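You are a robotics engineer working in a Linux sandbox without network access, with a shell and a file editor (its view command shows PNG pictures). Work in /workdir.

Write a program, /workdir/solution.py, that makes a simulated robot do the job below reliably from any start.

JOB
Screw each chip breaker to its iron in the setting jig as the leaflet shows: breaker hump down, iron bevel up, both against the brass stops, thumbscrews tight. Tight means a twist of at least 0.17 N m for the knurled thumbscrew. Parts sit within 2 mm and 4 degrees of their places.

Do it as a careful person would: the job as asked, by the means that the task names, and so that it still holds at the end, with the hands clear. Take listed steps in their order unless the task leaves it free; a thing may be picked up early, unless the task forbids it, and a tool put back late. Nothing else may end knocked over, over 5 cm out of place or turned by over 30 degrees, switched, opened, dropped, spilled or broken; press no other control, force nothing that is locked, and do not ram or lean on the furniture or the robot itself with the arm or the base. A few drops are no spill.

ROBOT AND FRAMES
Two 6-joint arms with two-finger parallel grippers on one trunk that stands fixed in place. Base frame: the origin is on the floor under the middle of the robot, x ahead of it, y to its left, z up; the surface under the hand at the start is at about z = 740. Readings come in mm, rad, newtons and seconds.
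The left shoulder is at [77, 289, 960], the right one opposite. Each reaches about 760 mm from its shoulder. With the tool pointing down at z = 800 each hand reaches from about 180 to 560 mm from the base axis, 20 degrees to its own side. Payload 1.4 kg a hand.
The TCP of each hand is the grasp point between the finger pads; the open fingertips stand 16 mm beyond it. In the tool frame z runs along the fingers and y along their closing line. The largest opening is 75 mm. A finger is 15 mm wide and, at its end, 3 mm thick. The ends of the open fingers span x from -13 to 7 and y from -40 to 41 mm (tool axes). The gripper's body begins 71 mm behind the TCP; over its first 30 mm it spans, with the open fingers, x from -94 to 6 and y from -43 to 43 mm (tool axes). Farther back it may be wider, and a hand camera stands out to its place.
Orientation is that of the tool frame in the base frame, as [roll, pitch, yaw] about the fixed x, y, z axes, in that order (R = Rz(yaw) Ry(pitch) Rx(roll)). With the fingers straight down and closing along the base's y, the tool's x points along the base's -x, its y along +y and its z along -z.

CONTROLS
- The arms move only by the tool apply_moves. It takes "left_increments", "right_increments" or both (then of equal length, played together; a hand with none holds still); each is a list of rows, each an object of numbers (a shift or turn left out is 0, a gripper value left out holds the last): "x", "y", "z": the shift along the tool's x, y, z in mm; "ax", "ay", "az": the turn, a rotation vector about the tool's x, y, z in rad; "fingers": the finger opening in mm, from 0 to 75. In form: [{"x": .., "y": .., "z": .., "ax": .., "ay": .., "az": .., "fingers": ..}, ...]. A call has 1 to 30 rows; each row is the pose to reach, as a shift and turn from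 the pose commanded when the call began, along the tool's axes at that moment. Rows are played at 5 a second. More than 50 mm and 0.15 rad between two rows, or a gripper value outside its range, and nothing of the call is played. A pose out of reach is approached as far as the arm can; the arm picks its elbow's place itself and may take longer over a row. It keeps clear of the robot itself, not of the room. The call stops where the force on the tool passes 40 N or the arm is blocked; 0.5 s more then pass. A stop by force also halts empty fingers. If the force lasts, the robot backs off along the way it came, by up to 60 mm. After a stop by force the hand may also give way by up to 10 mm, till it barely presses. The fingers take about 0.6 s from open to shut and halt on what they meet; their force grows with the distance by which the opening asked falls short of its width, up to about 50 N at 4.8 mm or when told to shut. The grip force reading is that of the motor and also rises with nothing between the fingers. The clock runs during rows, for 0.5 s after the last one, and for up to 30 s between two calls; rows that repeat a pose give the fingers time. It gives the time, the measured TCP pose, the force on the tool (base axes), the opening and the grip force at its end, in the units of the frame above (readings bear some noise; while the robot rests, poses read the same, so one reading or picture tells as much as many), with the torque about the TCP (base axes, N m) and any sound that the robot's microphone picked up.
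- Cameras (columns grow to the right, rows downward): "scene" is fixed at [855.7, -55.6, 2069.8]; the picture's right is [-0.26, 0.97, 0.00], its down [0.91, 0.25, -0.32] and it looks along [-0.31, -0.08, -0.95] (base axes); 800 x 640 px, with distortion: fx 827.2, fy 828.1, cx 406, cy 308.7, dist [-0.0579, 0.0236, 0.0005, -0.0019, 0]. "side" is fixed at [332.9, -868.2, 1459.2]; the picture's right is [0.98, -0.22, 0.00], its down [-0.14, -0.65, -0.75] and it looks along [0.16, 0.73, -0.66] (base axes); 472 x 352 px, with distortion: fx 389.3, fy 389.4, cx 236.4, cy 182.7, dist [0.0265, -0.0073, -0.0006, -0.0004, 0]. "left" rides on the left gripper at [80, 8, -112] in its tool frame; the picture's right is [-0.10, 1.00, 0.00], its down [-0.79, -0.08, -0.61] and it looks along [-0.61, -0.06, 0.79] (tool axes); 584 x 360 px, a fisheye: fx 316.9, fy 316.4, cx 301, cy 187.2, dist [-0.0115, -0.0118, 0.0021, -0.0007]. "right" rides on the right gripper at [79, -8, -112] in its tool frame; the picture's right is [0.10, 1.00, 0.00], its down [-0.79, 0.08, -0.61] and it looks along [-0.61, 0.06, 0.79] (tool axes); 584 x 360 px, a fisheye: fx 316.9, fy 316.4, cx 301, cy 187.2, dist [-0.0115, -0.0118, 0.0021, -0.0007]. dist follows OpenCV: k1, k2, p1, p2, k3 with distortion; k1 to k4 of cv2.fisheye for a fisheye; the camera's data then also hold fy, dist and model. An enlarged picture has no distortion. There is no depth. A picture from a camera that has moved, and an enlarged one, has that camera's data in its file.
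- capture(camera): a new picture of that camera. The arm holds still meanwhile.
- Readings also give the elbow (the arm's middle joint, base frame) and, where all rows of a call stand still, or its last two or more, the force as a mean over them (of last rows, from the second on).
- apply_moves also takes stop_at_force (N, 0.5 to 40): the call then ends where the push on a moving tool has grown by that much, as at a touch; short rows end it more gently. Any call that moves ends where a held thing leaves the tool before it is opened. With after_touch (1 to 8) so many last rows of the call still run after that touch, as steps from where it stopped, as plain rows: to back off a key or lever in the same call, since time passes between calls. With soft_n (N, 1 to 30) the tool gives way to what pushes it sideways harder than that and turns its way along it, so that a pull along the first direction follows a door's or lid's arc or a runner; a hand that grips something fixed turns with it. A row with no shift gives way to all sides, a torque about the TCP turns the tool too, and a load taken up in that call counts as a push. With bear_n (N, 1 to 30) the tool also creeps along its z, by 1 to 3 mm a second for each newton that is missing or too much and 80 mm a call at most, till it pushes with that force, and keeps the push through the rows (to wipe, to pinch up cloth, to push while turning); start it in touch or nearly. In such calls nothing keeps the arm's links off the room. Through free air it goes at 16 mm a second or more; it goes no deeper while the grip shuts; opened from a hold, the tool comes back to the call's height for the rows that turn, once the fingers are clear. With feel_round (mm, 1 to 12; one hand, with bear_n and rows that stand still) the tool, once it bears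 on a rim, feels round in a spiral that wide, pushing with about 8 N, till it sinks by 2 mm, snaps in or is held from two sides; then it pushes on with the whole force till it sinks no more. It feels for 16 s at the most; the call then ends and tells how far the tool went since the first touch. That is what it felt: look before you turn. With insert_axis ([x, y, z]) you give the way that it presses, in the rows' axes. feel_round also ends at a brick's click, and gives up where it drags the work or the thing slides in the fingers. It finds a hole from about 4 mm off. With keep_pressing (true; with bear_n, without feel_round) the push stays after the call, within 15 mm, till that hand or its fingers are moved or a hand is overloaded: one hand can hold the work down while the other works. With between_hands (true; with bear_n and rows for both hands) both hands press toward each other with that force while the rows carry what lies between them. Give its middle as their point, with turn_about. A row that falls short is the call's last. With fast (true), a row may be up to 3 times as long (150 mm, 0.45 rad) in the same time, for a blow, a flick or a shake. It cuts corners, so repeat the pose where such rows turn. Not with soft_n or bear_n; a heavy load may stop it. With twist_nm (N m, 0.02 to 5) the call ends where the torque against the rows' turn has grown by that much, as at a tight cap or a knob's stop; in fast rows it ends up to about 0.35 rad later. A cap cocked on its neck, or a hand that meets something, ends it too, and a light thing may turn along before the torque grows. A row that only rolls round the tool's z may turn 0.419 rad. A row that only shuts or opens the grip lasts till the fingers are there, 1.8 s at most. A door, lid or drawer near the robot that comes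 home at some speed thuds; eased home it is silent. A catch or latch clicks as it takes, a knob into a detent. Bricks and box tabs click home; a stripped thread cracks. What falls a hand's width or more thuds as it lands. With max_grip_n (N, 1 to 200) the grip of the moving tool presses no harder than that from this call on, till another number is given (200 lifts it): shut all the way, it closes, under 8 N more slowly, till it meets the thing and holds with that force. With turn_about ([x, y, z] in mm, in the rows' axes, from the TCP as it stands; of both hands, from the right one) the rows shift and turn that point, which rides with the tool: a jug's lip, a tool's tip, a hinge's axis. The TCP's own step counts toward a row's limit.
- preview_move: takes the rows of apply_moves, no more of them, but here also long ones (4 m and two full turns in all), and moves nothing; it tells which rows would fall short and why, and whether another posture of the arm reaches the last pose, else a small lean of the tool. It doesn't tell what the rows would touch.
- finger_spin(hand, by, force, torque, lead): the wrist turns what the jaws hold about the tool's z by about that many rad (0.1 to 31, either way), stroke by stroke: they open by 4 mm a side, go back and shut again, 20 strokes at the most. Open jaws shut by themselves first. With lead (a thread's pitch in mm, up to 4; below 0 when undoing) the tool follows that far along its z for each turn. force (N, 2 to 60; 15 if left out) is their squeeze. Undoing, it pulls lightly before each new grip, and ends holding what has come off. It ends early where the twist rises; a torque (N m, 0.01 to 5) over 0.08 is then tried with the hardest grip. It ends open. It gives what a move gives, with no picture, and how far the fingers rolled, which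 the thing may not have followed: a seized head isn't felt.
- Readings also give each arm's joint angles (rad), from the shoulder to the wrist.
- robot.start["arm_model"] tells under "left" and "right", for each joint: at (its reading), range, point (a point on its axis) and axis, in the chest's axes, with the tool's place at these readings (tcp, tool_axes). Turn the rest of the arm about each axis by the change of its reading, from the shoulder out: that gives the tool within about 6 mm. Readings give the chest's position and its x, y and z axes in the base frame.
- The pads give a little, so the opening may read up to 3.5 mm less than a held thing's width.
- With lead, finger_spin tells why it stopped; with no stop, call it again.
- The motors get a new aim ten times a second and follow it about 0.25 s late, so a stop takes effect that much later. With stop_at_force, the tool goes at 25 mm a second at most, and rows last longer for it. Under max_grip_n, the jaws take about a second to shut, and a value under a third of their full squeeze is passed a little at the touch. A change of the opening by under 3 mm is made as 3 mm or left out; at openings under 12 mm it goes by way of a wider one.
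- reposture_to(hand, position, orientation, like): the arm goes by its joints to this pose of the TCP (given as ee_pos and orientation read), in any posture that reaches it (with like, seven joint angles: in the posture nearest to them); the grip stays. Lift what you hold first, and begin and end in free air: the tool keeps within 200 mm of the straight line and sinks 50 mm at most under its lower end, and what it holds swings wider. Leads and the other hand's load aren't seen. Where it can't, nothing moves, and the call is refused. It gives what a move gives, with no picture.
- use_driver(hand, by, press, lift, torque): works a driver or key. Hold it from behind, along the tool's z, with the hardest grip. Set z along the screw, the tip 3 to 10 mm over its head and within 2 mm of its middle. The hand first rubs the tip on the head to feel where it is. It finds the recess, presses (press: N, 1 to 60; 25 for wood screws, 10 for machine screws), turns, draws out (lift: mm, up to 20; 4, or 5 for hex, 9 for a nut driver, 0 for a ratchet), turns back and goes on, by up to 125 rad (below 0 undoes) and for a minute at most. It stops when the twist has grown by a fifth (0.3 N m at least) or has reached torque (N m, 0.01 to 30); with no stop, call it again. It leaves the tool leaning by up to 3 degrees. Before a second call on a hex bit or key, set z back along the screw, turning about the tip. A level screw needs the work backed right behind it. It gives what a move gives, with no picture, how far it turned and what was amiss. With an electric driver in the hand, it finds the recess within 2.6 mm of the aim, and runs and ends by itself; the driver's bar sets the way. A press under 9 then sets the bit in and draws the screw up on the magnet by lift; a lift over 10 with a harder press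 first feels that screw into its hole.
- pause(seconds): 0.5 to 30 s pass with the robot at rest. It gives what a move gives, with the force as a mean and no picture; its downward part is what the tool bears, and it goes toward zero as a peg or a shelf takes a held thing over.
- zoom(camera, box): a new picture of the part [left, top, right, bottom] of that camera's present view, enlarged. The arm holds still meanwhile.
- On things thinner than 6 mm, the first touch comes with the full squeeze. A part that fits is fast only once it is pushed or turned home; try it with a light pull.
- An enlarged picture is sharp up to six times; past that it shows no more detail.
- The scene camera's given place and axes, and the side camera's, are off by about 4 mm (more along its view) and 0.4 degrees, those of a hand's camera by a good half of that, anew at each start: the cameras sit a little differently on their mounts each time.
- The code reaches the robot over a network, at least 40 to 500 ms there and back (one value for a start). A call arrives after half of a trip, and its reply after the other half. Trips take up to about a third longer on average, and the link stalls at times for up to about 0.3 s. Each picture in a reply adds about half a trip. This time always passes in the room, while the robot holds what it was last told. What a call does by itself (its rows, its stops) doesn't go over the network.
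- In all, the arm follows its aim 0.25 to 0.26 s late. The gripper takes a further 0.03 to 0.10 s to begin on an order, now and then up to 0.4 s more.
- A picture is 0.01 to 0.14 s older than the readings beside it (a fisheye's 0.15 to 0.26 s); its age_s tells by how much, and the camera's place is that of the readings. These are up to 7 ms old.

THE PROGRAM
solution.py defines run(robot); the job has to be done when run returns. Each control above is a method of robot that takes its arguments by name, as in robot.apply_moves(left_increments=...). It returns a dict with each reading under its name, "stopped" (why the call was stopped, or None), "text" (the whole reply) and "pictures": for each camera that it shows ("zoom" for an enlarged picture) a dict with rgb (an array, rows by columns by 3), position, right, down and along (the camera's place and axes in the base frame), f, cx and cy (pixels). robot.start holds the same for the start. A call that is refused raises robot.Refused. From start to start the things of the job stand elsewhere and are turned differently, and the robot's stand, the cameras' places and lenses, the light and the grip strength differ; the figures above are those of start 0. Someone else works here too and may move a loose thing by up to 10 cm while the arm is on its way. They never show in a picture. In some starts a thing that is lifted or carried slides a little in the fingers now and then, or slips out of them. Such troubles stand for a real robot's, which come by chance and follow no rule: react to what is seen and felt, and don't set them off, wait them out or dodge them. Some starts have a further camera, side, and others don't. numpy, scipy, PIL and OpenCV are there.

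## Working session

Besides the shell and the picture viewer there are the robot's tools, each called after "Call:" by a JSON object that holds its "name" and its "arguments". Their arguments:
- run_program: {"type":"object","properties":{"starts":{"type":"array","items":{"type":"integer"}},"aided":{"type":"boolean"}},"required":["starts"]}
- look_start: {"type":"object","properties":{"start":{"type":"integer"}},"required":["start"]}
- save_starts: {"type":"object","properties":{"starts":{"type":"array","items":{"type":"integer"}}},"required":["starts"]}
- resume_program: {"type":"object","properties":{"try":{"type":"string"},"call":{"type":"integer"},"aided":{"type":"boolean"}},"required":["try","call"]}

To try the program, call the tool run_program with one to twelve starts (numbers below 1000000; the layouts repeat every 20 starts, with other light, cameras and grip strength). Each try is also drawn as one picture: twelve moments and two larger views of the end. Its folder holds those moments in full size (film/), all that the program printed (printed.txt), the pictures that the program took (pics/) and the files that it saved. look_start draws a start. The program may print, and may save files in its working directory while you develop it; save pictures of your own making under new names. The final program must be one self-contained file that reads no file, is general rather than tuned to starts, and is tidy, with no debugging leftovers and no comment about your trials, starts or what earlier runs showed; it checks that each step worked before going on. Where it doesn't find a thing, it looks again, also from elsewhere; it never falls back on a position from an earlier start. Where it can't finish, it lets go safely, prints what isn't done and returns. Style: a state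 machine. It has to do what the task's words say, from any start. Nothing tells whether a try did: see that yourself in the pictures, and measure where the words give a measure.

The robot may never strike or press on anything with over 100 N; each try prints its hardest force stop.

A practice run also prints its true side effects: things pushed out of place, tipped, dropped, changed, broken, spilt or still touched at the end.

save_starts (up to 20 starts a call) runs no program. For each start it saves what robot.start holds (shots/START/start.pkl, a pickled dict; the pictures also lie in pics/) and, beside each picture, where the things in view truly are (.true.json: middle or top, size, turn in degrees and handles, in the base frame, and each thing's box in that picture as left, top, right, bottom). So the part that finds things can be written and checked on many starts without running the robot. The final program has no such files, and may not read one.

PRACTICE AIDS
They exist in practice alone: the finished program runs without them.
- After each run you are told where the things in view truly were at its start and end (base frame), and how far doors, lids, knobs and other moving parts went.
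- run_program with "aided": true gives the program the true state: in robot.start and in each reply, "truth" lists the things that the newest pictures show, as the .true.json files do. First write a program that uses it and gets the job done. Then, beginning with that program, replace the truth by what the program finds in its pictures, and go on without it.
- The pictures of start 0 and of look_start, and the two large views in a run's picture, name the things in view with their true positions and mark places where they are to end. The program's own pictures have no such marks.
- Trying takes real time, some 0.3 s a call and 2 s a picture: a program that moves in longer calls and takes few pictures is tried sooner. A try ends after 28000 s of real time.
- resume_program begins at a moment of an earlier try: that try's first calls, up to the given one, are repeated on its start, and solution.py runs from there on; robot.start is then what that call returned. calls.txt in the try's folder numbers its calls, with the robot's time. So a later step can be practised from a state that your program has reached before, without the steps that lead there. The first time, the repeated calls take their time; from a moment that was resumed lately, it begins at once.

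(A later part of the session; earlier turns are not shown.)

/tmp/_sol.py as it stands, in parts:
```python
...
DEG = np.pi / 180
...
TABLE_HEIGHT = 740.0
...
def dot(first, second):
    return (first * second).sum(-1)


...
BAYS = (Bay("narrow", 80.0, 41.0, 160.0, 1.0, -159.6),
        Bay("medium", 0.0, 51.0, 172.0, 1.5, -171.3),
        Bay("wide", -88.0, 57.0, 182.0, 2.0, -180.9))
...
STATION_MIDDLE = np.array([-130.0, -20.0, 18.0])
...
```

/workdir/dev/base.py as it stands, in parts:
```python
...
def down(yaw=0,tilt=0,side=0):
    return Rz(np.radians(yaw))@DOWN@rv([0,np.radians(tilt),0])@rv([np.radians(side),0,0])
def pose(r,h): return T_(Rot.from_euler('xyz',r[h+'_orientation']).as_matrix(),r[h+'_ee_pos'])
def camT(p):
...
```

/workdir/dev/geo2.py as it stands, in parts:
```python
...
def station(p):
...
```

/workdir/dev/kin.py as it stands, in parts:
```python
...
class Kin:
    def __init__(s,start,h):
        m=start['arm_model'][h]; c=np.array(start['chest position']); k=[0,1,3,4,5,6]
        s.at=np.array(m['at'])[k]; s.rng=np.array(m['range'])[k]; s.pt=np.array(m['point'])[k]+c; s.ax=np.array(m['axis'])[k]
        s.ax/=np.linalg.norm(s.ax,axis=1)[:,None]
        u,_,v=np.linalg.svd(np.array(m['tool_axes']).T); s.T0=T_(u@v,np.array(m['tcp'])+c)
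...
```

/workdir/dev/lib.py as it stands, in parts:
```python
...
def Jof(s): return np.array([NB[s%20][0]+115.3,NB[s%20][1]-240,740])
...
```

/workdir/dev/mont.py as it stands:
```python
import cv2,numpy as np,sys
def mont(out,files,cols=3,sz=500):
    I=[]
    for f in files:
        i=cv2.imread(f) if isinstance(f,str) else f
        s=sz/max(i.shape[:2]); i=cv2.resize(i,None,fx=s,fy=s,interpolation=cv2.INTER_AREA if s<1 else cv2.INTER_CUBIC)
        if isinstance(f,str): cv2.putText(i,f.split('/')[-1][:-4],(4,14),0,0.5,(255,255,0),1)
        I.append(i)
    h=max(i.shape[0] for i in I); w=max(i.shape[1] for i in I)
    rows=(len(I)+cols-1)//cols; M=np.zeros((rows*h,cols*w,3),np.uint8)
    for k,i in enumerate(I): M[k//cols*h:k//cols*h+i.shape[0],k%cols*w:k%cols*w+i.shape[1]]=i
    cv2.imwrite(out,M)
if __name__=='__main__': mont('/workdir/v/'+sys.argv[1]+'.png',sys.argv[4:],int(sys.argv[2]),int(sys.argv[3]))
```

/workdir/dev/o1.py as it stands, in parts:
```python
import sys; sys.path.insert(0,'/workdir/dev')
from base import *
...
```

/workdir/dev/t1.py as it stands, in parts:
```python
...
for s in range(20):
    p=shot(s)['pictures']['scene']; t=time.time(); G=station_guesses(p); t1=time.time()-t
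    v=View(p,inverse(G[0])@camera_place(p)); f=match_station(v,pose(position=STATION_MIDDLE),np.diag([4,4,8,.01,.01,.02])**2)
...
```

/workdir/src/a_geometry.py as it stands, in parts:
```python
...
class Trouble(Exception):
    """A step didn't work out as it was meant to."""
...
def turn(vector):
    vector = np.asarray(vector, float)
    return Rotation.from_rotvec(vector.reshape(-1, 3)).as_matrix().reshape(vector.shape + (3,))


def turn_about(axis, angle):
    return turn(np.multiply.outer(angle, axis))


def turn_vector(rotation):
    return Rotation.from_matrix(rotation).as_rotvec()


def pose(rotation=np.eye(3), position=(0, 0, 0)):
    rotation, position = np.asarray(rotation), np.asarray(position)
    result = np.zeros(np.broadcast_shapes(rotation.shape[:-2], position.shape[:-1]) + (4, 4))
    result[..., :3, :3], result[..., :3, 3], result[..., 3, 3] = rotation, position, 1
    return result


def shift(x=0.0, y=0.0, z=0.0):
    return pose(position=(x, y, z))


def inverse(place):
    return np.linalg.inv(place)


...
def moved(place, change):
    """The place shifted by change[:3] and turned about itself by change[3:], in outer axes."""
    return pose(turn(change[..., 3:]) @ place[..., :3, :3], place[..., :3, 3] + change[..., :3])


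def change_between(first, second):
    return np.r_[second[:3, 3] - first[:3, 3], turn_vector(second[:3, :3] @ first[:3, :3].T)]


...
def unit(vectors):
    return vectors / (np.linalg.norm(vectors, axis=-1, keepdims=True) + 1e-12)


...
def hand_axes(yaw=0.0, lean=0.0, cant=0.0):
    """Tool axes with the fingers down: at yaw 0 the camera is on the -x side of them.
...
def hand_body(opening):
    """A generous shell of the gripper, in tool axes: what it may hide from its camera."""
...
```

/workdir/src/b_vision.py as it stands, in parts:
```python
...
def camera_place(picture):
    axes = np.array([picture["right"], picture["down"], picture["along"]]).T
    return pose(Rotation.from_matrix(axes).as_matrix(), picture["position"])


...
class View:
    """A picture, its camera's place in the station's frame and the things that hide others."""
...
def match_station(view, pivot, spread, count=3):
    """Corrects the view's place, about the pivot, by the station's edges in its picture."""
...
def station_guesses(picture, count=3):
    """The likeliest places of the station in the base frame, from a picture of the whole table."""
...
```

```bash
cd /workdir/src && cat > d_arm.py <<'EOF'

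# ----------------------------------------------------------------------------------- arms

UPPER_ARM, FOREARM, SHOULDER_OUT, WRIST_LINK = 264.0, 252.3, 20.0, 73.8
WRIST_IN_TOOL = np.array([-44.0, 0.0, -166.5])
ERROR_SPREAD = np.r_[[0.05] * 6, [0.02] * 4, [15] * 3, [0.005] * 3, [3] * 3, [0.006] * 3]
LOCAL_SPREAD = np.r_[[1.0] * 3, [0.3 * DEG] * 3]
Posture = namedtuple("Posture", "joints margin points axes")


def posture(place, foot):
    """The joints that bring the tool to a place (base frame), and the room left to their ends."""
    tool_x, tool_y, tool_z = np.moveaxis(place[..., :3, :3], -1, 0)
    wrist = place[..., :3, :3] @ WRIST_IN_TOOL + place[..., :3, 3] - foot
    out = unit(wrist * (1, 1, 0))
    side = np.cross(Z, out)
    pitch = np.arctan2(dot(tool_z, out), -tool_z[..., 2])
    swing = np.arcsin(np.clip(dot(tool_z, side), -1, 1))
    cos, sin = np.cos(pitch)[..., None], np.sin(pitch)[..., None]
    swing_axis = out * cos + Z * sin
    roll = np.arctan2(dot(swing_axis, tool_y), -dot(swing_axis, tool_x))
    knuckle = wrist - WRIST_LINK * (out * sin - Z * cos)
    ahead, up = dot(knuckle, out) - SHOULDER_OUT, knuckle[..., 2]
    span = np.hypot(ahead, up)
    elbow = np.arccos(np.clip((span ** 2 - UPPER_ARM ** 2 - FOREARM ** 2)
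                              / (2 * UPPER_ARM * FOREARM), -1, 1))
    shoulder = np.arctan2(ahead, up) - np.arctan2(FOREARM * np.sin(elbow),
                                                  UPPER_ARM + FOREARM * np.cos(elbow))
    bend = np.pi - pitch - shoulder - elbow
    angles = [1.536 - abs(bend - 0.24), 2.059 - abs(roll), 2.7 - elbow, 1.5 - abs(swing)]
    margin = np.minimum(UPPER_ARM + FOREARM - span, 150 * np.min(angles, 0))
    root = SHOULDER_OUT * out
    middle = root + UPPER_ARM * (out * np.sin(shoulder)[..., None] + Z * np.cos(shoulder)[..., None])
    heading = np.arctan2(out[..., 1], out[..., 0])
    return Posture(np.stack([heading, shoulder, elbow, bend, swing, roll], -1), margin,
                   foot + np.stack([0 * root, root, middle, knuckle, wrist, wrist], -2),
                   np.stack([Z + 0 * out, side, side, side, swing_axis, tool_z], -2))


def joint_slopes(place, stance):
    """How the tool shifts and turns with each joint."""
    lever = place[..., None, :3, 3] - stance.points
    return np.swapaxes(np.concatenate([np.cross(stance.axes, lever), stance.axes], -1), -1, -2)


def error_slopes(place, foot):
    """How the tool strays from its reading with joint offsets, sag, and the arm's two ends."""
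    stance = posture(place, foot)
    joints = joint_slopes(place, stance)
    weight_at = place[..., :3, :3] @ (-44, 0, -100) + place[..., :3, 3]
    load = dot(np.cross(weight_at[..., None, :] - stance.points, -Z), stance.axes) / 300
    ends = np.zeros(place.shape[:-2] + (6, 12))
    ends[..., :3, 0:3] = ends[..., 3:, 3:6] = np.eye(3)
    ends[..., :3, 3:6] = np.cross((place[..., :3, 3] - foot)[..., None, :], np.eye(3))
    ends[..., :3, 6:9] = ends[..., 3:, 9:12] = place[..., :3, :3]
    return np.concatenate([joints, (joints * load[..., None, :])[..., 1:5], ends], -1)


def split_yaw(rotation, near):
    """A tool's yaw, within half a turn of near, and the rest of its turn from pointing down."""
    yaw = np.arctan2(-rotation[1, 0] - rotation[0, 1], rotation[1, 1] - rotation[0, 0])
    yaw = near + (yaw - near + np.pi) % (2 * np.pi) - np.pi
    return yaw, turn_vector(hand_axes(yaw).T @ rotation)


class Arm:
    """One arm with its camera. Places are the true ones, in the station's frame."""

    def __init__(self, robot, name):
        start = robot.start
        self.robot, self.name = robot, name
        self.side = 1 if name == "left" else -1
        self.foot = np.add(start["chest position"],
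                           np.multiply(start["arm_model"][name]["point"][0], (1, 1, 0)))
        self.station = np.eye(4)
        self.take(start)
        self.command = self.read
        self.lens = start["pictures"][name]
        self.given_mount = self.mount = inverse(self.read) @ camera_place(self.lens)
        self.error = np.zeros(len(ERROR_SPREAD) + 6)
        self.doubt = np.diag(np.r_[ERROR_SPREAD, LOCAL_SPREAD] ** 2)
        self.learnt_at = posture(self.read, self.foot).joints

    def take(self, reply):
        """Notes the readings of a reply."""
        def reading(key):
            return np.array(reply[f"{self.name}_{key}"], float)

        self.read = pose(Rotation.from_euler("xyz", reading("orientation")).as_matrix(),
                         reading("ee_pos"))
        self.opening = float(reading("grip_width"))
        self.force, self.torque = reading("force"), reading("wrist_torque")

    def kinship(self, read):
        """How much of the last picture's local error still holds at a reading."""
        gap = posture(read, self.foot).joints - self.learnt_at
        return np.exp(-np.linalg.norm(gap, axis=-1) / 0.8)

    def stray(self, read):
        return (error_slopes(read, self.foot) @ self.error[:-6]
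                + self.kinship(read)[..., None] * self.error[-6:])

    @property
    def place(self):
        return inverse(self.station) @ moved(self.read, self.stray(self.read))

    def as_read(self, place, rounds=3):
        """What the arm reads when its tool is at a place."""
        read = true = self.station @ place
        for _ in range(rounds):
            read = moved(true, -self.stray(read))
        return read

    def margin(self, place):
        return posture(self.as_read(place, 1), self.foot).margin

    def learn(self, view):
        """Finds the view's true place by the station's edges, and the arm's error by that."""
        keep = np.r_[np.ones(len(ERROR_SPREAD)), [self.kinship(self.read) * 0.98] * 6]
        error, doubt = self.error * keep, self.doubt * np.outer(keep, keep)
        doubt[-6:, -6:] += np.diag(LOCAL_SPREAD ** 2 * (1 - keep[-6:] ** 2))
        slopes = (np.kron(np.eye(2), self.station[:3, :3].T)
                  @ np.c_[error_slopes(self.read, self.foot), np.eye(6)])
        spread = slopes @ doubt @ slopes.T
        fit = match_station(view, self.place, spread + np.diag(LOCAL_SPREAD ** 2) / 2)
        if fit.matched >= 40 and fit.share >= 0.45:
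            gain = doubt @ slopes.T @ np.linalg.inv(spread)
            left = np.linalg.inv(np.linalg.inv(spread) + fit.information)
            self.error = error + gain @ fit.change
            self.doubt = doubt - gain @ (spread - left) @ gain.T
            self.learnt_at = posture(self.read, self.foot).joints
            seen = self.station @ view.place @ inverse(self.mount)
            self.error[-6:] += change_between(self.station @ self.place, seen)
            return True
        view.place = self.place @ self.mount
        return False

    def view(self, box=None):
        """A picture of the hand's camera, or of a part of what it sees."""
        if box is None:
            picture = self.robot.capture(camera=self.name)["pictures"][self.name]
        else:
            picture = self.robot.zoom(camera=self.name, box=box)["pictures"]["zoom"]
        return View(picture, self.place @ self.mount, (hand_body(self.opening), inverse(self.mount)))

    def route(self, goal, pace):
        """Readings along the way to a goal, a row apart, with a soft start and end."""
        ends = (self.read, goal)
        (yaw, tilt), (end_yaw, end_tilt) = (
            split_yaw(end[:3, :3], posture(end, self.foot).joints[0]) for end in ends)
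        step = goal[:3, 3] - self.read[:3, 3]
        angle = np.hypot(end_yaw - yaw, np.linalg.norm(end_tilt - tilt))
        count = int(np.ceil(1.4 * max(np.linalg.norm(step) / pace, angle / 0.14, 1)))
        time = np.arange(1, count + 1) / count
        part = 0.4 * time + 0.3 * (1 - np.cos(np.pi * time))
        axes = hand_axes(yaw + part * (end_yaw - yaw)) @ turn(tilt + np.outer(part, end_tilt - tilt))
        line = self.read[:3, 3] + np.outer(part, step)
        inward = unit((self.foot - line) * (1, 1, 0)) * np.sin(np.pi * part)[:, None]
        needed = min(8, *(posture(end, self.foot).margin - 1 for end in ends))
        routes = [pose(axes, line + bulge * inward) for bulge in (0, 10, 20, 40, -20, -40)
                  if abs(bulge) <= 3 * count]
        return max(routes, key=lambda route: min(posture(route, self.foot).margin.min(), needed))

    def play(self, commands, fingers=None, **options):
        """Sends the tool through some commanded poses; tells why it was stopped, if so."""
        for first in range(0, len(commands), 30):
            rows = []
            for command in commands[first:first + 30]:
                step = change_between(np.eye(4), inverse(self.command) @ command)
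                rows.append(dict(zip(("x", "y", "z", "ax", "ay", "az"), map(float, step))))
                if fingers is not None:
                    rows[-1]["fingers"] = float(fingers)
            reply = self.robot.apply_moves(**{f"{self.name}_increments": rows}, **options)
            self.take(reply)
            self.command = self.read if reply["stopped"] else command
            if reply["stopped"]:
                return reply["stopped"]
        return None

    def go_read(self, goal, fingers=None, pace=35.0, **options):
        if posture(goal, self.foot).margin < 2:
            raise Trouble(f"the {self.name} arm can't reach that far")
        commands = list(moved(self.route(goal, pace), change_between(self.read, self.command)))
        return self.play(commands + commands[-1:] * 2, fingers, **options)

    def go(self, place, fingers=None, pace=35.0, **options):
        return self.go_read(self.as_read(place), fingers, pace, **options)

    def settle(self, place, within=0.7, tries=3):
        """Takes out what the soft joints leave between the tool and a place."""
        for _ in range(tries):
            miss = change_between(self.read, self.as_read(place))
            if np.linalg.norm(miss * (1, 1, 1, 80, 80, 80)) < within:
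                break
            self.play([moved(self.command, 0.6 * miss)] * 2)

    def grip(self, opening, **options):
        self.play([self.command] * 4, opening, **options)

    def park(self):
        if self.read[2, 3] < TABLE_HEIGHT + 90:
            self.go_read(shift(z=TABLE_HEIGHT + 100 - self.read[2, 3]) @ self.read)
        self.go_read(pose(hand_axes(20 * DEG * self.side), (250, 400 * self.side, 980)))

EOF
cd /workdir/dev; cat > rec.py <<'EOF'
import pickle,time,numpy as np,cv2,sys,traceback
class Rec:
    """wraps the robot, records calls"""
    def __init__(s,robot):
        s._r=robot; s.start=robot.start; s.Refused=robot.Refused; s.n=0; s.f=open('rec.pkl','wb'); s.t=open('log.txt','w'); s.truth=robot.start.get('truth'); s.last=robot.start; s.t0=time.time()
        s.put('start',robot.start)
    def put(s,kind,data):
        pickle.dump((s.n,kind,data),s.f); s.f.flush()
    def say(s,*a): print(f'[{s.n} {time.time()-s.t0:.0f}s]',*a,file=s.t,flush=True)
    def __getattr__(s,name):
        def call(**k):
            r=getattr(s._r,name)(**k); s.n+=1; s.reply=r
            if r.get('truth'): s.truth=r['truth']
            if 'left_ee_pos' in r: s.last=r
            if r.get('stopped'): s.say('STOPPED',name,r['stopped'])
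            for l in r['text'].split('\n'):
                if 'sound' in l.lower() or 'heard' in l.lower() or 'short' in l.lower(): s.say('TEXT',l[:200])
            s.put('call',(name,k,r)); return r
        return call
def load(d):
    out=[]
    with open(d+'/rec.pkl','rb') as f:
        while True:
            try: out.append(pickle.load(f))
            except (EOFError,pickle.UnpicklingError): return out
EOF
cat > /workdir/solution.py <<'EOF'
import sys; sys.path.insert(0,'/workdir/dev')
from lib import *
from rec import Rec
def run(robot):
    R=Rec(robot); say=R.say
    arms={n:Arm(R,n) for n in('left','right')}
    for a in arms.values(): a.park()
    p=R.capture(camera='scene')['pictures']['scene']; truth=R.truth
    G=station_guesses(p)[0]; v=View(p,inverse(G)@camera_place(p)); f=match_station(v,pose(position=STATION_MIDDLE),np.diag([4,4,8,.01,.01,.02])**2)
    S=camera_place(p)@inverse(v.place); S=pose(turn_about(Z,turn_vector(S[:3,:3])[2]),np.r_[S[:2,3],740]); say(S[:3,3],f.matched,f.share)
    J=np.array([t for t in truth if t['name']=='narrow chip breaker'][0]['centre'])+[115.3,-240,-16]
    TR={t['name']:t for t in truth}
    def look(a,tag,box=None):
        v=a.view(box); before=a.place; ok=a.learn(v); c=change_between(before,a.place); say(tag,a.name,ok,c[:3],c[3:]/DEG,'open',a.opening)
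        R.put('view',dict(tag=tag,arm=a.name,place=v.place,tcp=a.place,opening=a.opening,read=a.read,mount=a.mount)); cv2.imwrite(f'{R.n:03d}_{tag}.png',v.lens['rgb'][...,::-1]); return v
    def go(a,T,tag='',**k):
        s=a.go(T,**k); c=change_between(T,a.place); say('go',tag,c[:3],c[3:]/DEG,'F',a.force,'lag',change_between(a.read,a.command)[:3],s or '')
    def settle(a,T):
        a.settle(T); c=change_between(T,a.place); say('settle',c[:3],c[3:]/DEG)
    for a in arms.values():
        a.station=S
        for (x,y,z,yaw,lean) in ((-170,40,160,-10,-5),(-150,0,110,40,15),(-170,80,100,-50,0)):
            go(a,pose(hand_axes(yaw*DEG*a.side,lean*DEG),(x,y*a.side,z))); look(a,'cal')
        go(a,pose(hand_axes(0,-15*DEG),(-200,100*a.side,150)))
        for w in (75,50,25,8):
            a.grip(w); look(a,f'fing{w}'); v=a.view([150,60,450,300]); R.put('view',dict(tag=f'fz{w}',arm=a.name,opening=a.opening,mount=a.mount,place=v.place))
        a.grip(75); a.park()
    def transfer(a,name,bay,L,g,ztop,lean,zj):
        t=TR[name]; c=np.array(t['centre'])-J; P=pose(turn_about(Z,(t['yaw']+180)*DEG),(c[0],c[1],ztop))@shift(L/2)
        grip=pose(hand_axes(0,lean*DEG),(-g,0,-8))@shift(z=-16)
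        go(a,shift(z=60)@P@grip,name); look(a,'over'); go(a,shift(z=20)@P@grip); look(a,'near'); settle(a,shift(z=20)@P@grip)
        go(a,P@grip,'down',pace=8); look(a,'down'); a.grip(0); say('grip',a.opening,R.last[a.name+'_gripper_force']); look(a,'gripped')
        go(a,shift(z=35)@a.place,'lift',pace=10); look(a,'lifted')
        B=shift(0,bay.y,zj)
        go(a,shift(z=28)@B@grip,'carry',pace=25); look(a,'hover'); go(a,shift(z=14)@B@grip); settle(a,shift(z=14)@B@grip); look(a,'hover2')
        go(a,B@grip,'seat',pace=4); look(a,'seat'); a.grip(bay.width+12); look(a,'open')
        go(a,shift(z=50)@a.place,'up',pace=15); a.grip(75); look(a,'after')
    a=arms['left']
    transfer(a,'narrow chip breaker',BAYS[0],118,55,18,15,26)
    a.park(); a=arms['right']
    transfer(a,'narrow plane iron',BAYS[0],160,60,19,15,29)
    transfer(a,'medium plane iron',BAYS[1],172,60,19,15,27)
    a.park(); R.zoom(camera='scene',box=[200,160,600,480])
EOF
```

```text
(no output)
```

Call:
{"name": "run_program", "arguments": {"starts": [3], "aided": true}}

```text
start 3: the program ran to its end; ended at 219 s after 130 calls; force stops 0; side effects: none; picture: runs/008_start3/film.png
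truly, at the start (base frame, mm): narrow chip breaker middle [360.0, 160.0, 756.0], turned -90.0 degrees; narrow plane iron middle [450.0, -350.0, 757.0], turned -90.0 degrees; medium chip breaker middle [450.0, 160.0, 756.0], turned -90.0 degrees; medium plane iron middle [270.0, -350.0, 757.0], turned -90.0 degrees; wide chip breaker middle [270.0, 160.0, 756.0], turned -90.0 degrees; wide plane iron middle [359.0, -349.0, 757.0], turned -91.0 degrees; knurled thumbscrew middle [212.0, 70.0, 749.0], turned 26.0 degrees; knurled thumbscrew middle [246.0, -97.0, 748.0], turned -14.0 degrees; knurled thumbscrew middle [240.0, -223.0, 749.0], turned 4.0 degrees; knurled handle bolt middle [460.0, 365.0, 812.0], turned -90.0 degrees; plane knob middle [360.0, 370.0, 774.0], turned -90.0 degrees; plane handle middle [360.0, 456.0, 805.0], turned -90.0 degrees; plane frog middle [245.0, 432.0, 752.0], turned -90.0 degrees; chip breaker leaflet middle [654.0, -131.0, 873.0], turned -107.0 degrees
truly, at the end (base frame, mm): narrow chip breaker middle [416.0, 0.0, 764.0], turned 180.0 degrees; narrow plane iron middle [396.0, 0.0, 768.0], turned 180.0 degrees; medium chip breaker middle [450.0, 160.0, 756.0], turned -90.0 degrees; medium plane iron middle [390.0, -80.0, 768.0], turned -180.0 degrees; wide chip breaker middle [270.0, 160.0, 756.0], turned -90.0 degrees; wide plane iron middle [359.0, -349.0, 757.0], turned -91.0 degrees; knurled thumbscrew middle [212.0, 70.0, 749.0], turned 26.0 degrees; knurled thumbscrew middle [246.0, -97.0, 748.0], turned -14.0 degrees; knurled thumbscrew middle [240.0, -223.0, 749.0], turned 4.0 degrees; plane handle middle [360.0, 456.0, 805.0], turned -90.0 degrees; plane frog middle [245.0, 432.0, 752.0], turned -90.0 degrees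; plane knob middle [360.0, 370.0, 774.0], turned -90.0 degrees; knurled handle bolt middle [460.0, 365.0, 812.0], turned -90.0 degrees; steel knob ring middle [235.0, 560.0, 744.0], turned -90.0 degrees; grey plane body middle [360.0, 690.0, 776.0], turned -90.0 degrees; end rail middle [430.0, -695.0, 749.0], turned 1.0 degrees
```

```bash
cd /workdir/runs/008_start3; cut -c1-150 log.txt | grep -v fing | head -90; python3 ../../dev/mont.py a 3 584 *_down.png *_lifted.png *_hover2.png *_after.png
```

```text
[3 7s] [468.41 -73.6  740.  ] 1313 0.6881551362683438
[4 10s] go  [ 0.52  2.8  -0.2 ] [-0.16 -0.39 -0.16] F [-2.1  3.  -0.8] lag [ 0.09 -1.2   0.3 ] 
[5 12s] cal left True [-3.21 11.46  0.79] [ 0.71  0.4  -0.1 ] open 75.1
[6 14s] go  [-0.29 -1.09 -0.17] [-0.24  0.32 -0.27] F [-1.6  3.3 -0.2] lag [ 0.39 -0.12  0.47] 
[7 16s] cal left True [-2.61  0.76 -1.62] [ 0.54  0.45 -0.15] open 75.1
[8 19s] go  [ 0.93  0.18 -0.03] [ 0.57 -0.24  0.29] F [-0.7  0.4 -0.5] lag [-0.55 -0.28  0.51] 
[9 21s] cal left True [ 0.42  0.43 -0.31] [-0.04  0.11  0.02] open 75.1
[10 24s] go  [ 0.21 -0.47 -0.64] [-0.1   0.24 -0.14] F [ 2.1 -2.6 -0.9] lag [-0.75  0.2   1.15] 
[25 45s] go  [-0.03 -0.6  -0.6 ] [-0.    0.22  0.12] F [-2.4 -1.6 -0.3] lag [ 0.73 -0.2  -0.3 ] 
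[26 47s] cal right True [-8.15  8.78 -0.18] [ 0.26 -1.53 -0.35] open 75.1
[27 48s] go  [ 0.51  0.14 -0.29] [ 0.36 -0.05  0.03] F [-0.4 -0.5 -0.4] lag [ 0.22 -0.34  0.01] 
[28 50s] cal right True [-0.29 -0.76 -1.35] [-0.51  0.18  0.01] open 75.1
[29 51s] go  [ 0.65  0.04 -0.1 ] [-0.19 -0.06 -0.37] F [-0.4  0.2 -0.9] lag [-0.42 -0.38  0.12] 
[30 53s] cal right True [-1.26 -1.86  1.25] [ 0.04  0.22 -0.04] open 75.1
[31 54s] go  [ 0.03 -0.73 -1.56] [-0.11 -0.03  0.43] F [1.  1.  0.1] lag [-0.47  0.34  1.69] 
[46 70s] go narrow chip breaker [0.23 0.22 1.62] [-0.01  0.15 -0.38] F [-0.7  0.4  0.2] lag [ 0.42 -0.72 -0.38] 
[47 72s] over left False [0. 0. 0.] [0. 0. 0.] open 74.8
[48 73s] go  [ 0.41 -0.48  0.42] [-0.25 -0.17 -0.05] F [-0.8  0.1  1.1] lag [-0.01 -0.23 -0.83] 
[49 74s] near left False [0. 0. 0.] [0. 0. 0.] open 74.8
[51 76s] settle [ 0.13 -0.2   0.03] [ 0.05 -0.17  0.41]
[52 77s] go down [-0.11  0.71  0.92] [0.13 0.25 0.07] F [-0.6 -0.9  2.2] lag [ 0.01 -0.48 -1.62] 
[53 78s] down left False [0. 0. 0.] [0. 0. 0.] open 74.8
[54 79s] grip 40.3 51.4
[55 80s] gripped left False [0. 0. 0.] [0. 0. 0.] open 40.3
[56 82s] go lift [-1.24  0.35 -2.92] [ 0.13  0.15 -0.2 ] F [ 0.5  0.6 -2.2] lag [ 0.77 -1.13  1.15] 
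[57 83s] lifted left False [0. 0. 0.] [0. 0. 0.] open 40.3
[58 86s] go carry [ 1.5  -0.49  0.93] [0.41 0.12 0.2 ] F [-1.9  3.5 -0.9] lag [-0.7  -0.67  0.21] 
[59 87s] hover left True [-0.17 -0.17  1.45] [-0.18  0.04 -0.12] open 40.3
[60 89s] go  [-0.73  0.35  1.24] [-0.22  0.04 -0.25] F [-0.9 -0.2  0.8] lag [ 0.02 -1.02 -1.05] 
[63 91s] settle [ 0.16 -0.23  0.23] [-0.16 -0.14 -0.07]
[64 92s] hover2 left True [-0.47 -0.93 -0.07] [ 0.04  0.07 -0.06] open 40.3
[65 94s] go seat [-1.22  0.71  0.74] [0.36 0.22 0.01] F [-3.3  2.6  0.3] lag [ 1.79 -0.91 -1.26] 
[66 95s] seat left True [-0.05  0.   -0.  ] [-0.05  0.05 -0.01] open 40.3
[68 97s] open left True [-0.15 -0.09  0.25] [-0.02 -0.01 -0.11] open 53.1
[69 99s] go up [-0.1   0.17 -1.8 ] [ 0.15  0.07 -0.09] F [-0.4 -0.2 -0.9] lag [ 0.79 -0.38  1.08] 
[71 100s] after left True [-1.01 -0.64 -0.26] [ 0.06 -0.02 -0.11] open 75.1
[74 106s] go narrow plane iron [ 0.64 -2.57  1.42] [ 0.11 -0.04 -0.04] F [-2.9  0.3  0.9] lag [-1.22  1.6  -1.26] 
[75 108s] over right True [-0.09 -1.44 -0.36] [ 0.39  0.18 -0.31] open 75.1
[76 109s] go  [ 0.04  1.23 -0.42] [0.07 0.03 0.25] F [ 0.3 -0.3  0.7] lag [-1.24  0.37 -0.84] 
[77 110s] near right True [-0.31  0.52 -0.31] [ 0.26 -0.28  0.07] open 75.1
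[80 111s] settle [-0.66  0.46 -0.84] [ 0.05  0.13 -0.1 ]
[81 113s] go down [-0.57 -1.25  2.7 ] [ 0.03  0.23 -0.18] F [ 0.  -0.1  1. ] lag [ 0.34  0.42 -2.08] 
[82 114s] down right False [0. 0. 0.] [0. 0. 0.] open 75.1
[83 115s] grip 40.0 52.0
[84 116s] gripped right False [0. 0. 0.] [0. 0. 0.] open 40.0
[85 118s] go lift [ 0.56  0.79 -3.19] [0.   0.03 0.  ] F [ 0.4  0.  -2.3] lag [0.28 0.14 1.52] 
[86 120s] lifted right True [ 0.27  0.61 -0.49] [-0.1   0.22  0.16] open 40.0
[87 123s] go carry [1.2  0.2  1.41] [ 0.01 -0.03  0.51] F [-2.  -2.2 -0.1] lag [-0.93 -0.08  0.09] 
[88 124s] hover right True [-0.24 -1.   -0.4 ] [-0.1   0.05  0.11] open 40.0
[89 125s] go  [-1.17 -0.52  0.12] [-0.23  0.23 -0.22] F [ 0.4 -0.1 -0.6] lag [ 0.27  0.48 -0.03] 
[92 128s] settle [-0.09 -0.75 -0.77] [-0.06  0.12 -0.24]
[93 129s] hover2 right True [-0.66  0.62 -0.25] [ 0.04 -0.1   0.19] open 40.0
[94 131s] go seat [-0.61  1.6   6.03] [ 0.08 -0.2   0.49] F [-0.2 -0.1  8.1] lag [ 1.15 -0.02 -4.53] 
[95 132s] seat right True [ 0.84 -0.46  1.38] [ 0.09 -0.07 -0.17] open 40.0
[97 135s] open right True [-0.15 -0.15 -1.16] [-0.13  0.08 -0.04] open 53.1
[98 136s] go up [ 1.8  -1.23 -6.8 ] [-0.03  0.05 -0.13] F [ 0.6  0.2 -0.9] lag [-0.9   1.05  0.81] 
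[100 138s] after right True [-1.28  1.25  0.11] [0.03 0.02 0.15] open 75.1
[101 139s] go medium plane iron [-1.94  1.42  0.41] [ 0.15 -0.26 -0.07] F [ 1.6 -0.5  0.6] lag [ 0.91 -0.56  0.19] 
[102 141s] over right True [ 0.53 -0.5   0.49] [ 0.05 -0.04 -0.09] open 75.1
[103 142s] go  [0.94 0.37 0.19] [ 0.28  0.05 -0.24] F [ 0.  -0.1  1. ] lag [-0.05 -0.93 -0.03] 
[104 143s] near right True [-0.16  0.68 -0.48] [-0.18  0.22  0.11] open 75.1
[107 144s] settle [ 0.04 -0.08  0.23] [ 0.1  -0.22  0.03]
[108 145s] go down [-0.87 -0.09  0.71] [ 0.11 -0.24  0.1 ] F [-0.2 -0.7  1.5] lag [ 0.55 -0.04 -0.64] 
[109 146s] down right False [0. 0. 0.] [0. 0. 0.] open 75.1
[110 147s] grip 50.5 51.9
[111 149s] gripped right True [-0.57 -0.38 -0.01] [-0.09 -0.03 -0.03] open 50.5
[112 150s] go lift [-0.06  0.56 -1.23] [0.06 0.01 0.1 ] F [ 0.4  0.  -2.7] lag [ 0.53 -0.7   0.4 ] 
[113 151s] lifted right True [ 0.58 -0.28  0.17] [ 0.03 -0.03 -0.08] open 50.5
[114 154s] go carry [-1.22 -1.39  0.  ] [-0.08 -0.35  0.2 ] F [-2.8 -1.2 -1. ] lag [1.72 0.67 0.44] 
[115 156s] hover right True [ 0.61 -0.92  0.38] [ 0.09  0.01 -0.02] open 50.5
[116 157s] go  [ 1.68  0.09 -0.34] [-0.15  0.28 -0.32] F [-1.6 -1.3 -0.6] lag [0.07 0.6  0.73] 
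[119 160s] settle [ 0.26 -0.23 -0.19] [ 0.12  0.16 -0.02]
[120 161s] hover2 right True [-0.58  1.17 -0.26] [-0.1  -0.07  0.19] open 50.5
[121 163s] go seat [0.41 0.85 2.35] [ 0.15 -0.47  0.07] F [0.1 0.5 0.5] lag [ 0.21 -0.5  -0.71] 
[122 165s] seat right True [0.05 0.09 0.19] [0.02 0.02 0.08] open 50.5
[124 167s] open right True [-0.01 -0.02 -0.09] [ 0. -0. -0.] open 63.5
[125 169s] go up [ 0.19 -0.14 -2.74] [-0.02  0.15 -0.05] F [ 0.1 -0.3 -1.4] lag [ 0.01 -0.37  1.95] 
[127 171s] after right True [-0.28 -0.03  0.13] [ 0.01 -0.03 -0.01] open 75.1
```

View /workdir/v/a.png

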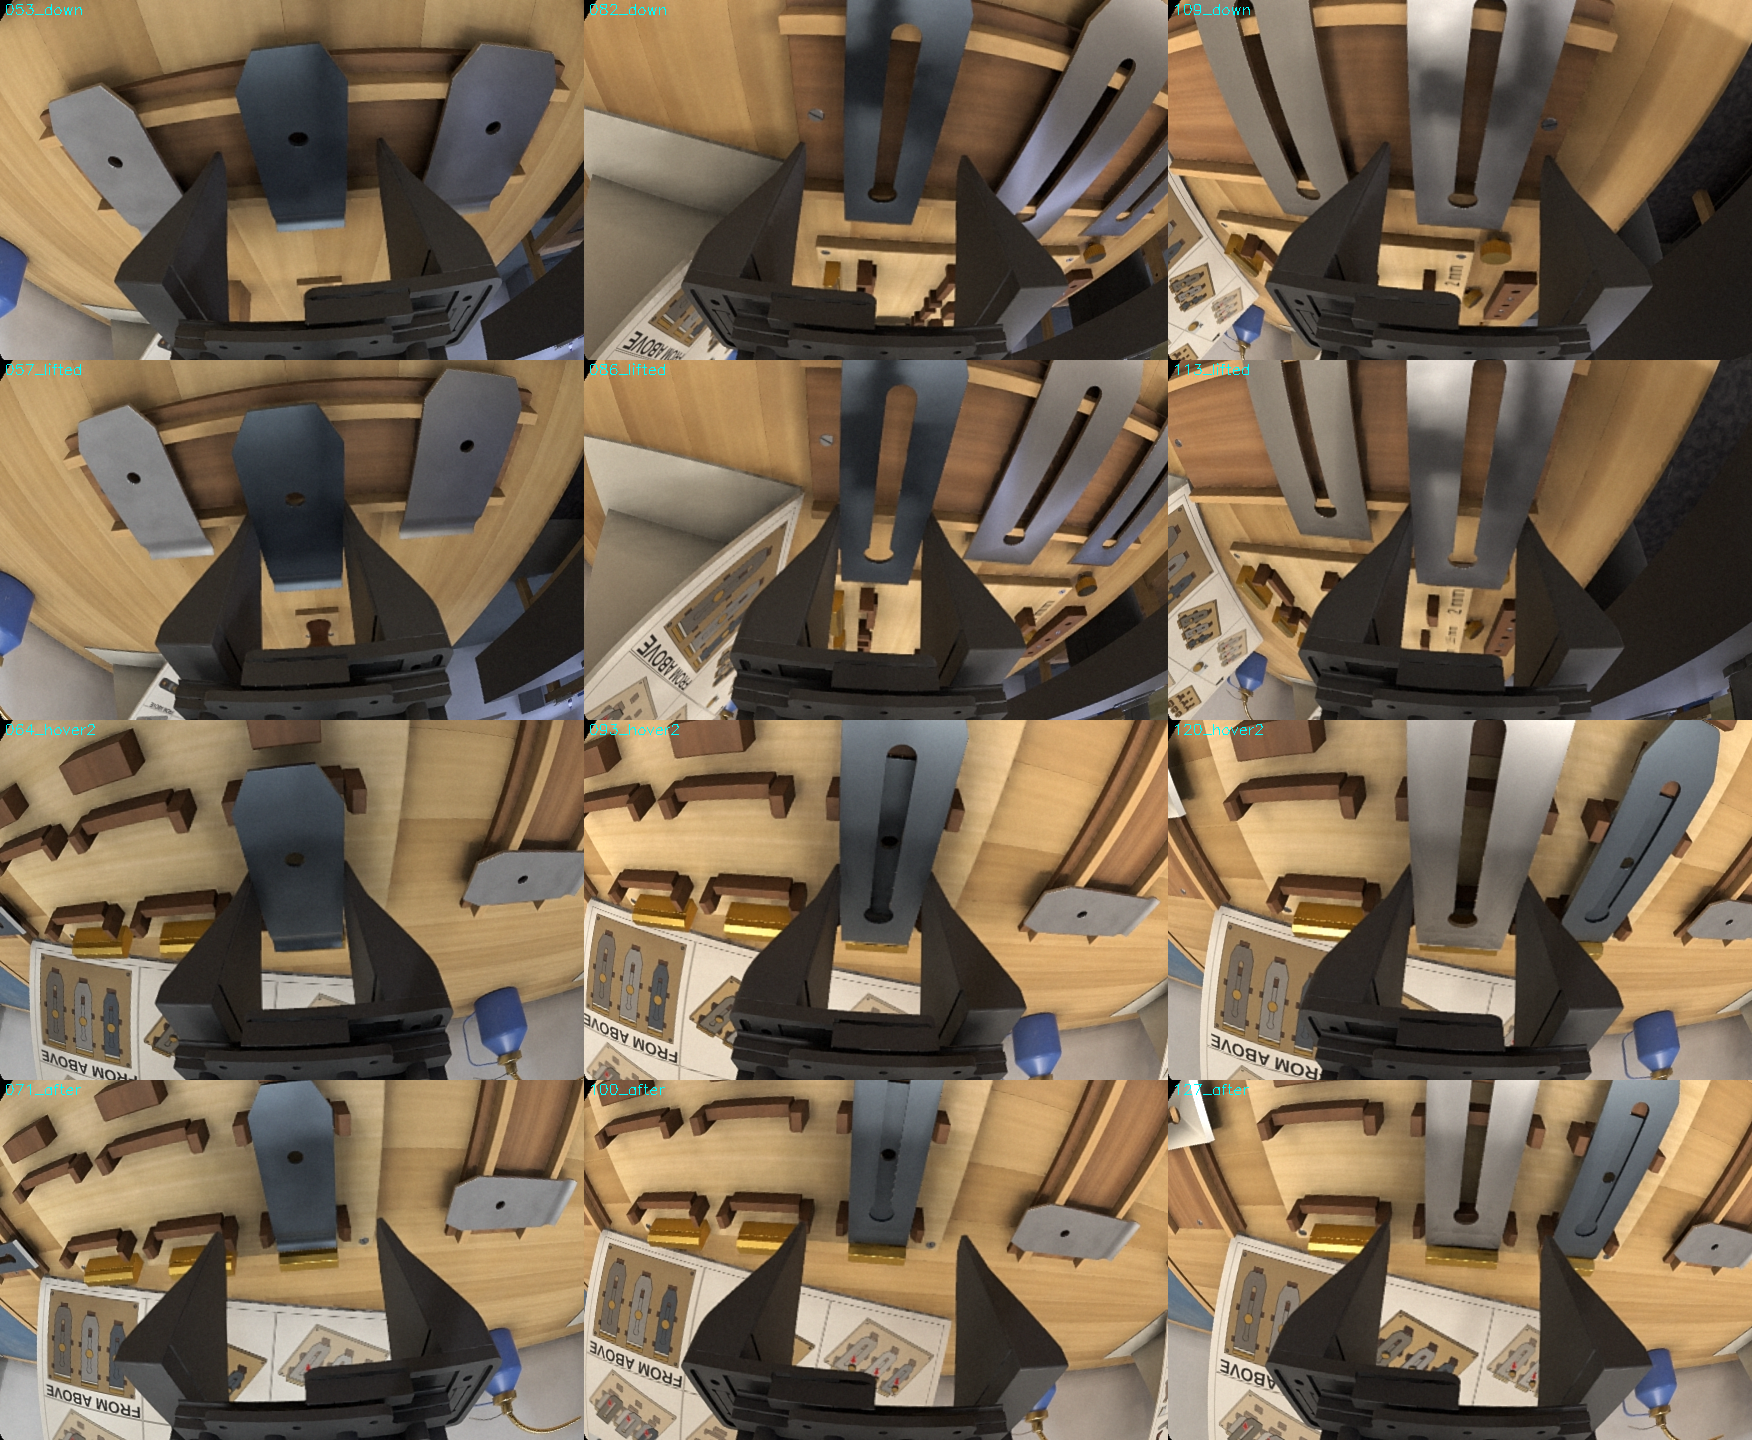

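```bash
cd /workdir/dev; cat > exp.py <<'EOF'
from lib import *
from rec import Rec,load
class Exp:
    def __init__(s,robot,old=None,s0=None):
        s.R=R=Rec(robot); s.say=R.say
        if old:
            L=load('/workdir/runs/'+old); R.start=L[0][2]; s.arms={n:Arm(R,n) for n in('left','right')}
            if 'left_ee_pos' not in robot.start: R.pause(seconds=.5)
            st=[d for n,k,d in L if k=='state']
            for n,a in s.arms.items():
                if st: a.__dict__.update(st[-1][n])
                a.take(R.last); a.command=a.read
            s.S=s.arms['left'].station
            if st: s.J=Jof(s0); return
        else: s.arms={n:Arm(R,n) for n in('left','right')}
        for a in s.arms.values(): a.park()
        p=R.capture(camera='scene')['pictures']['scene']; s.truth=R.truth
        G=station_guesses(p)[0]; v=View(p,inverse(G)@camera_place(p)); f=match_station(v,pose(position=STATION_MIDDLE),np.diag([4,4,8,.01,.01,.02])**2)
        S=camera_place(p)@inverse(v.place); s.S=pose(turn_about(Z,turn_vector(S[:3,:3])[2]),np.r_[S[:2,3],740]); s.say(s.S[:3,3],f.matched,f.share)
        s.J=Jof(s0) if s0 is not None else np.array([t for t in s.truth if t['name']=='narrow chip breaker'][0]['centre'])+[115.3,-240,-16]
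        for a in s.arms.values(): a.station=s.S
    def state(s): s.R.put('state',{n:{k:v for k,v in a.__dict__.items() if k not in('robot',)} for n,a in s.arms.items()}); s.say('STATE')
    def cal(s,a):
        for (x,y,z,yaw,lean) in ((-190,80,160,-10,-5),(-190,60,110,40,15),(-210,120,100,-50,0)):
            T=pose(hand_axes(yaw*DEG*a.side,lean*DEG),(x,y*a.side,z))
            while a.margin(T)<15: T=pose(position=10*unit((a.foot-s.S[:3,3]-T[:3,3])*(1,1,0)))@T
            s.go(a,T); s.look(a,'cal')
    def look(s,a,tag,box=None,learn=True):
        R=s.R; v=a.view(box); before=a.place; ok=learn and a.learn(v); c=change_between(before,a.place); s.say(tag,a.name,ok,c[:3],c[3:]/DEG,'open',a.opening)
        R.put('view',dict(tag=tag,arm=a.name,place=v.place,tcp=a.place,opening=a.opening,read=a.read,mount=a.mount,J=s.J)); cv2.imwrite(f'{R.n:03d}_{tag}.png',v.lens['rgb'][...,::-1]); return v
    def go(s,a,T,tag='',**k):
        st=a.go(T,**k); c=change_between(T,a.place); s.say('go',tag,c[:3],c[3:]/DEG,'F',a.force,'T',a.torque,st or '')
    def settle(s,a,T):
        a.settle(T); c=change_between(T,a.place); s.say('settle',c[:3],c[3:]/DEG)
    def things(s,key): return [(np.array(t['centre'])-s.J,t) for t in s.R.truth if key in t['name']]
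EOF
cat > /workdir/solution.py <<'EOF'
import sys; sys.path.insert(0,'/workdir/dev')
from exp import *
def run(robot):
    E=Exp(robot,'008_start3',3); R=E.R; a=E.arms['right']; E.cal(a)
    c=np.array([240,-223,749])-E.J; ZB=[220,110,400,250]
    G=pose(hand_axes(0,0),(c[0],c[1],10))@shift(x=3,z=-16)
    E.go(a,shift(z=40)@G,fingers=40); E.look(a,'over'); E.go(a,shift(z=15)@G); E.look(a,'near'); E.settle(a,shift(z=15)@G); E.look(a,'nz',ZB,False)
    E.go(a,G,pace=5); E.settle(a,G); E.look(a,'down'); a.grip(0,max_grip_n=20); E.say(a.opening,R.last['right_gripper_force']); E.look(a,'gz',ZB,False)
    E.go(a,shift(z=45)@G,pace=10); E.look(a,'lz',ZB,False)
    H=pose(hand_axes(0,0),(-75,80,26.5+10))@shift(x=3,z=-16)
    E.go(a,shift(z=18)@H); E.look(a,'hov'); E.go(a,shift(z=8)@H); E.look(a,'hov'); E.settle(a,shift(z=8)@H); E.look(a,'hz',ZB,False)
    E.go(a,H,pace=3); E.look(a,'in'); E.look(a,'iz',ZB,False); E.state()
    E.say('z',a.place[:3,3])
    a.play([a.command]*8,bear_n=4); E.say(R.reply['text'][:900]); a.command=a.read; E.say('z',a.place[:3,3]); E.look(a,'bz',ZB,False)
    for i in range(3):
        r=R.finger_spin(hand='right',by=9,force=15,torque=.3,lead=1.25); a.take(r); a.command=a.read; E.say(r['text'][:400],[k for k in r if 'left' not in k and 'right' not in k]); E.say('z',a.place[:3,3],a.torque); E.look(a,'sz',ZB,False)
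    E.go(a,shift(z=40)@a.place); E.look(a,'after'); a.park()
EOF
tail -4 /workdir/runs/008_start3/calls.txt
```

```text
127 211.5 s capture
128 213.5 s apply_moves
129 218.0 s apply_moves
130 218.3 s zoom
```

Call:
{"name": "resume_program", "arguments": {"try": "008_start3", "call": 129, "aided": true}}

```text
start 3: the program crashed; ended at 342 s after 43 calls; force stops 0; side effects: none; picture: runs/009_start3/film.png
truly, at the start (base frame, mm): narrow chip breaker middle [360.0, 160.0, 756.0], turned -90.0 degrees; narrow plane iron middle [450.0, -350.0, 757.0], turned -90.0 degrees; medium chip breaker middle [450.0, 160.0, 756.0], turned -90.0 degrees; medium plane iron middle [270.0, -350.0, 757.0], turned -90.0 degrees; wide chip breaker middle [270.0, 160.0, 756.0], turned -90.0 degrees; wide plane iron middle [359.0, -349.0, 757.0], turned -91.0 degrees; knurled thumbscrew middle [212.0, 70.0, 749.0], turned 26.0 degrees; knurled thumbscrew middle [246.0, -97.0, 748.0], turned -14.0 degrees; knurled thumbscrew middle [240.0, -223.0, 749.0], turned 4.0 degrees; knurled handle bolt middle [460.0, 365.0, 812.0], turned -90.0 degrees; plane knob middle [360.0, 370.0, 774.0], turned -90.0 degrees; plane handle middle [360.0, 456.0, 805.0], turned -90.0 degrees; plane frog middle [245.0, 432.0, 752.0], turned -90.0 degrees; chip breaker leaflet middle [654.0, -131.0, 873.0], turned -107.0 degrees
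truly, at the end (base frame, mm): narrow chip breaker middle [416.0, 1.0, 764.0], turned -180.0 degrees; narrow plane iron middle [396.0, 0.0, 768.0], turned -180.0 degrees; medium chip breaker middle [450.0, 160.0, 756.0], turned -90.0 degrees; medium plane iron middle [390.0, -80.0, 768.0], turned -180.0 degrees; wide chip breaker middle [270.0, 160.0, 756.0], turned -90.0 degrees; wide plane iron middle [359.0, -349.0, 757.0], turned -91.0 degrees; knurled thumbscrew middle [212.0, 70.0, 749.0], turned 26.0 degrees; knurled thumbscrew middle [246.0, -97.0, 748.0], turned -14.0 degrees; knurled thumbscrew middle [400.0, 1.0, 774.0], turned -53.0 degrees; plane handle middle [360.0, 456.0, 805.0], turned -90.0 degrees; plane frog middle [245.0, 432.0, 752.0], turned -90.0 degrees; plane knob middle [360.0, 370.0, 774.0], turned -90.0 degrees; knurled handle bolt middle [460.0, 365.0, 812.0], turned -90.0 degrees; chip breaker leaflet middle [654.0, -131.0, 873.0], turned -107.0 degrees; steel knob ring middle [235.0, 560.0, 744.0], turned -90.0 degrees; grey plane body middle [360.0, 690.0, 776.0], turned -90.0 degrees
Traceback (most recent call last):
  File "solution.py", line 17, in run
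    E.go(a,shift(z=40)@a.place); E.look(a,'after'); a.park()
    ~~~~^^^^^^^^^^^^^^^^^^^^^^^
  File "/workdir/dev/exp.py", line 32, in go
    st=a.go(T,**k); c=change_between(T,a.place); s.say('go',tag,c[:3],c[3:]/DEG,'F',a.force,'T',a.torque,st or '')
  File "/tmp/_sol.py", line 656, in go
    return self.go_read(self.as_read(place), fingers, pace, **options)
           ~~~~~~~~~~~~^^^^^^^^^^^^^^^^^^^^^^^^^^^^^^^^^^^^^^^^^^^^^^^
  File "/tmp/_sol.py", line 651, in go_read
    raise Trouble(f"the {self.name} arm can't reach that far")
lib.Trouble: the right arm can't reach that far
```

```bash
cd /workdir/runs/009_start3; cut -c1-700 log.txt | tail -42; python3 ../../dev/mont.py a 4 450 *z.png; tail -12 calls.txt
```

```text
left_orientation: [-3.142, -0.002, -2.793]
left_force: [0.2, 0.1, 0.0]
left_wrist_torque: [0.0, -0.03, 0.01]
left_grip_width: 75.1
left_gripper_force: 0.0
left_joint angles: [-0.457, -0.051, 0.0, 1.874, 1.319, 1.571, -0.11]
left_elbow: [65.9, 303.0, 1224.1]
right_ee_pos: [401.8, -6.4, 793.4]
right_orientation: [-3.112, -0.021, 1.7]
right_force: [-3. ['stopped', 'text', 'time_s', 'chest position', 'chest axes', 'fingers rolled', 'strokes', 'truth', 'pictures']
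[38 56s] z [-71.61  75.69  52.82] [ 0.01 -0.02  0.01]
[39 57s] sz right False [0. 0. 0.] [0. 0. 0.] open 22.0
[40 70s] STOPPED finger_spin the arm has no room for the strokes
[40 70s] time_s: 324.9
left_ee_pos: [250.2, 399.3, 980.3]
left_orientation: [-3.142, -0.002, -2.793]
left_force: [-0.7, 0.5, -0.2]
left_wrist_torque: [0.0, 0.0, -0.02]
left_grip_width: 75.1
left_gripper_force: 0.1
left_joint angles: [-0.457, -0.051, 0.0, 1.874, 1.319, 1.571, -0.108]
left_elbow: [65.9, 303.0, 1224.1]
right_ee_pos: [402.2, -12.5, 792.6]
right_orientation: [-3.108, -0.017, 1.689]
right_force: ['stopped', 'text', 'time_s', 'chest position', 'chest axes', 'fingers rolled', 'strokes', 'truth', 'pictures']
[40 70s] z [-71.18  69.54  52.05] [-0.03  0.02  0.  ]
[41 72s] sz right False [0. 0. 0.] [0. 0. 0.] open 19.4
[42 80s] STOPPED finger_spin the grip shut on nothing
[42 80s] time_s: 341.3
left_ee_pos: [250.2, 399.3, 980.3]
left_orientation: [-3.142, -0.002, -2.793]
left_force: [-1.2, 0.2, -0.1]
left_mean force: [0.07, 0.02, -0.04]
left_wrist_torque: [0.02, -0.02, 0.02]
left_grip_width: 75.1
left_gripper_force: 0.0
left_joint angles: [-0.457, -0.051, 0.0, 1.874, 1.319, 1.571, -0.108]
left_elbow: [65.9, 303.0, 1224.1]
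right_ee_pos: [401.3, -16.6, 788.5]
right_orientatio ['stopped', 'text', 'time_s', 'chest position', 'chest axes', 'fingers rolled', 'strokes', 'truth', 'pictures']
[42 80s] z [-72.06  65.43  47.96] [-0.01  0.   -0.05]
[43 81s] sz right False [0. 0. 0.] [0. 0. 0.] open 0.0
161 268.0 s zoom
162 270.5 s apply_moves
163 270.9 s capture
164 271.5 s zoom
165 274.2 s apply_moves
166 274.6 s zoom
167 300.6 s finger_spin
168 301.0 s zoom
169 324.9 s finger_spin
170 325.2 s zoom
171 341.3 s finger_spin
172 341.7 s zoom
```

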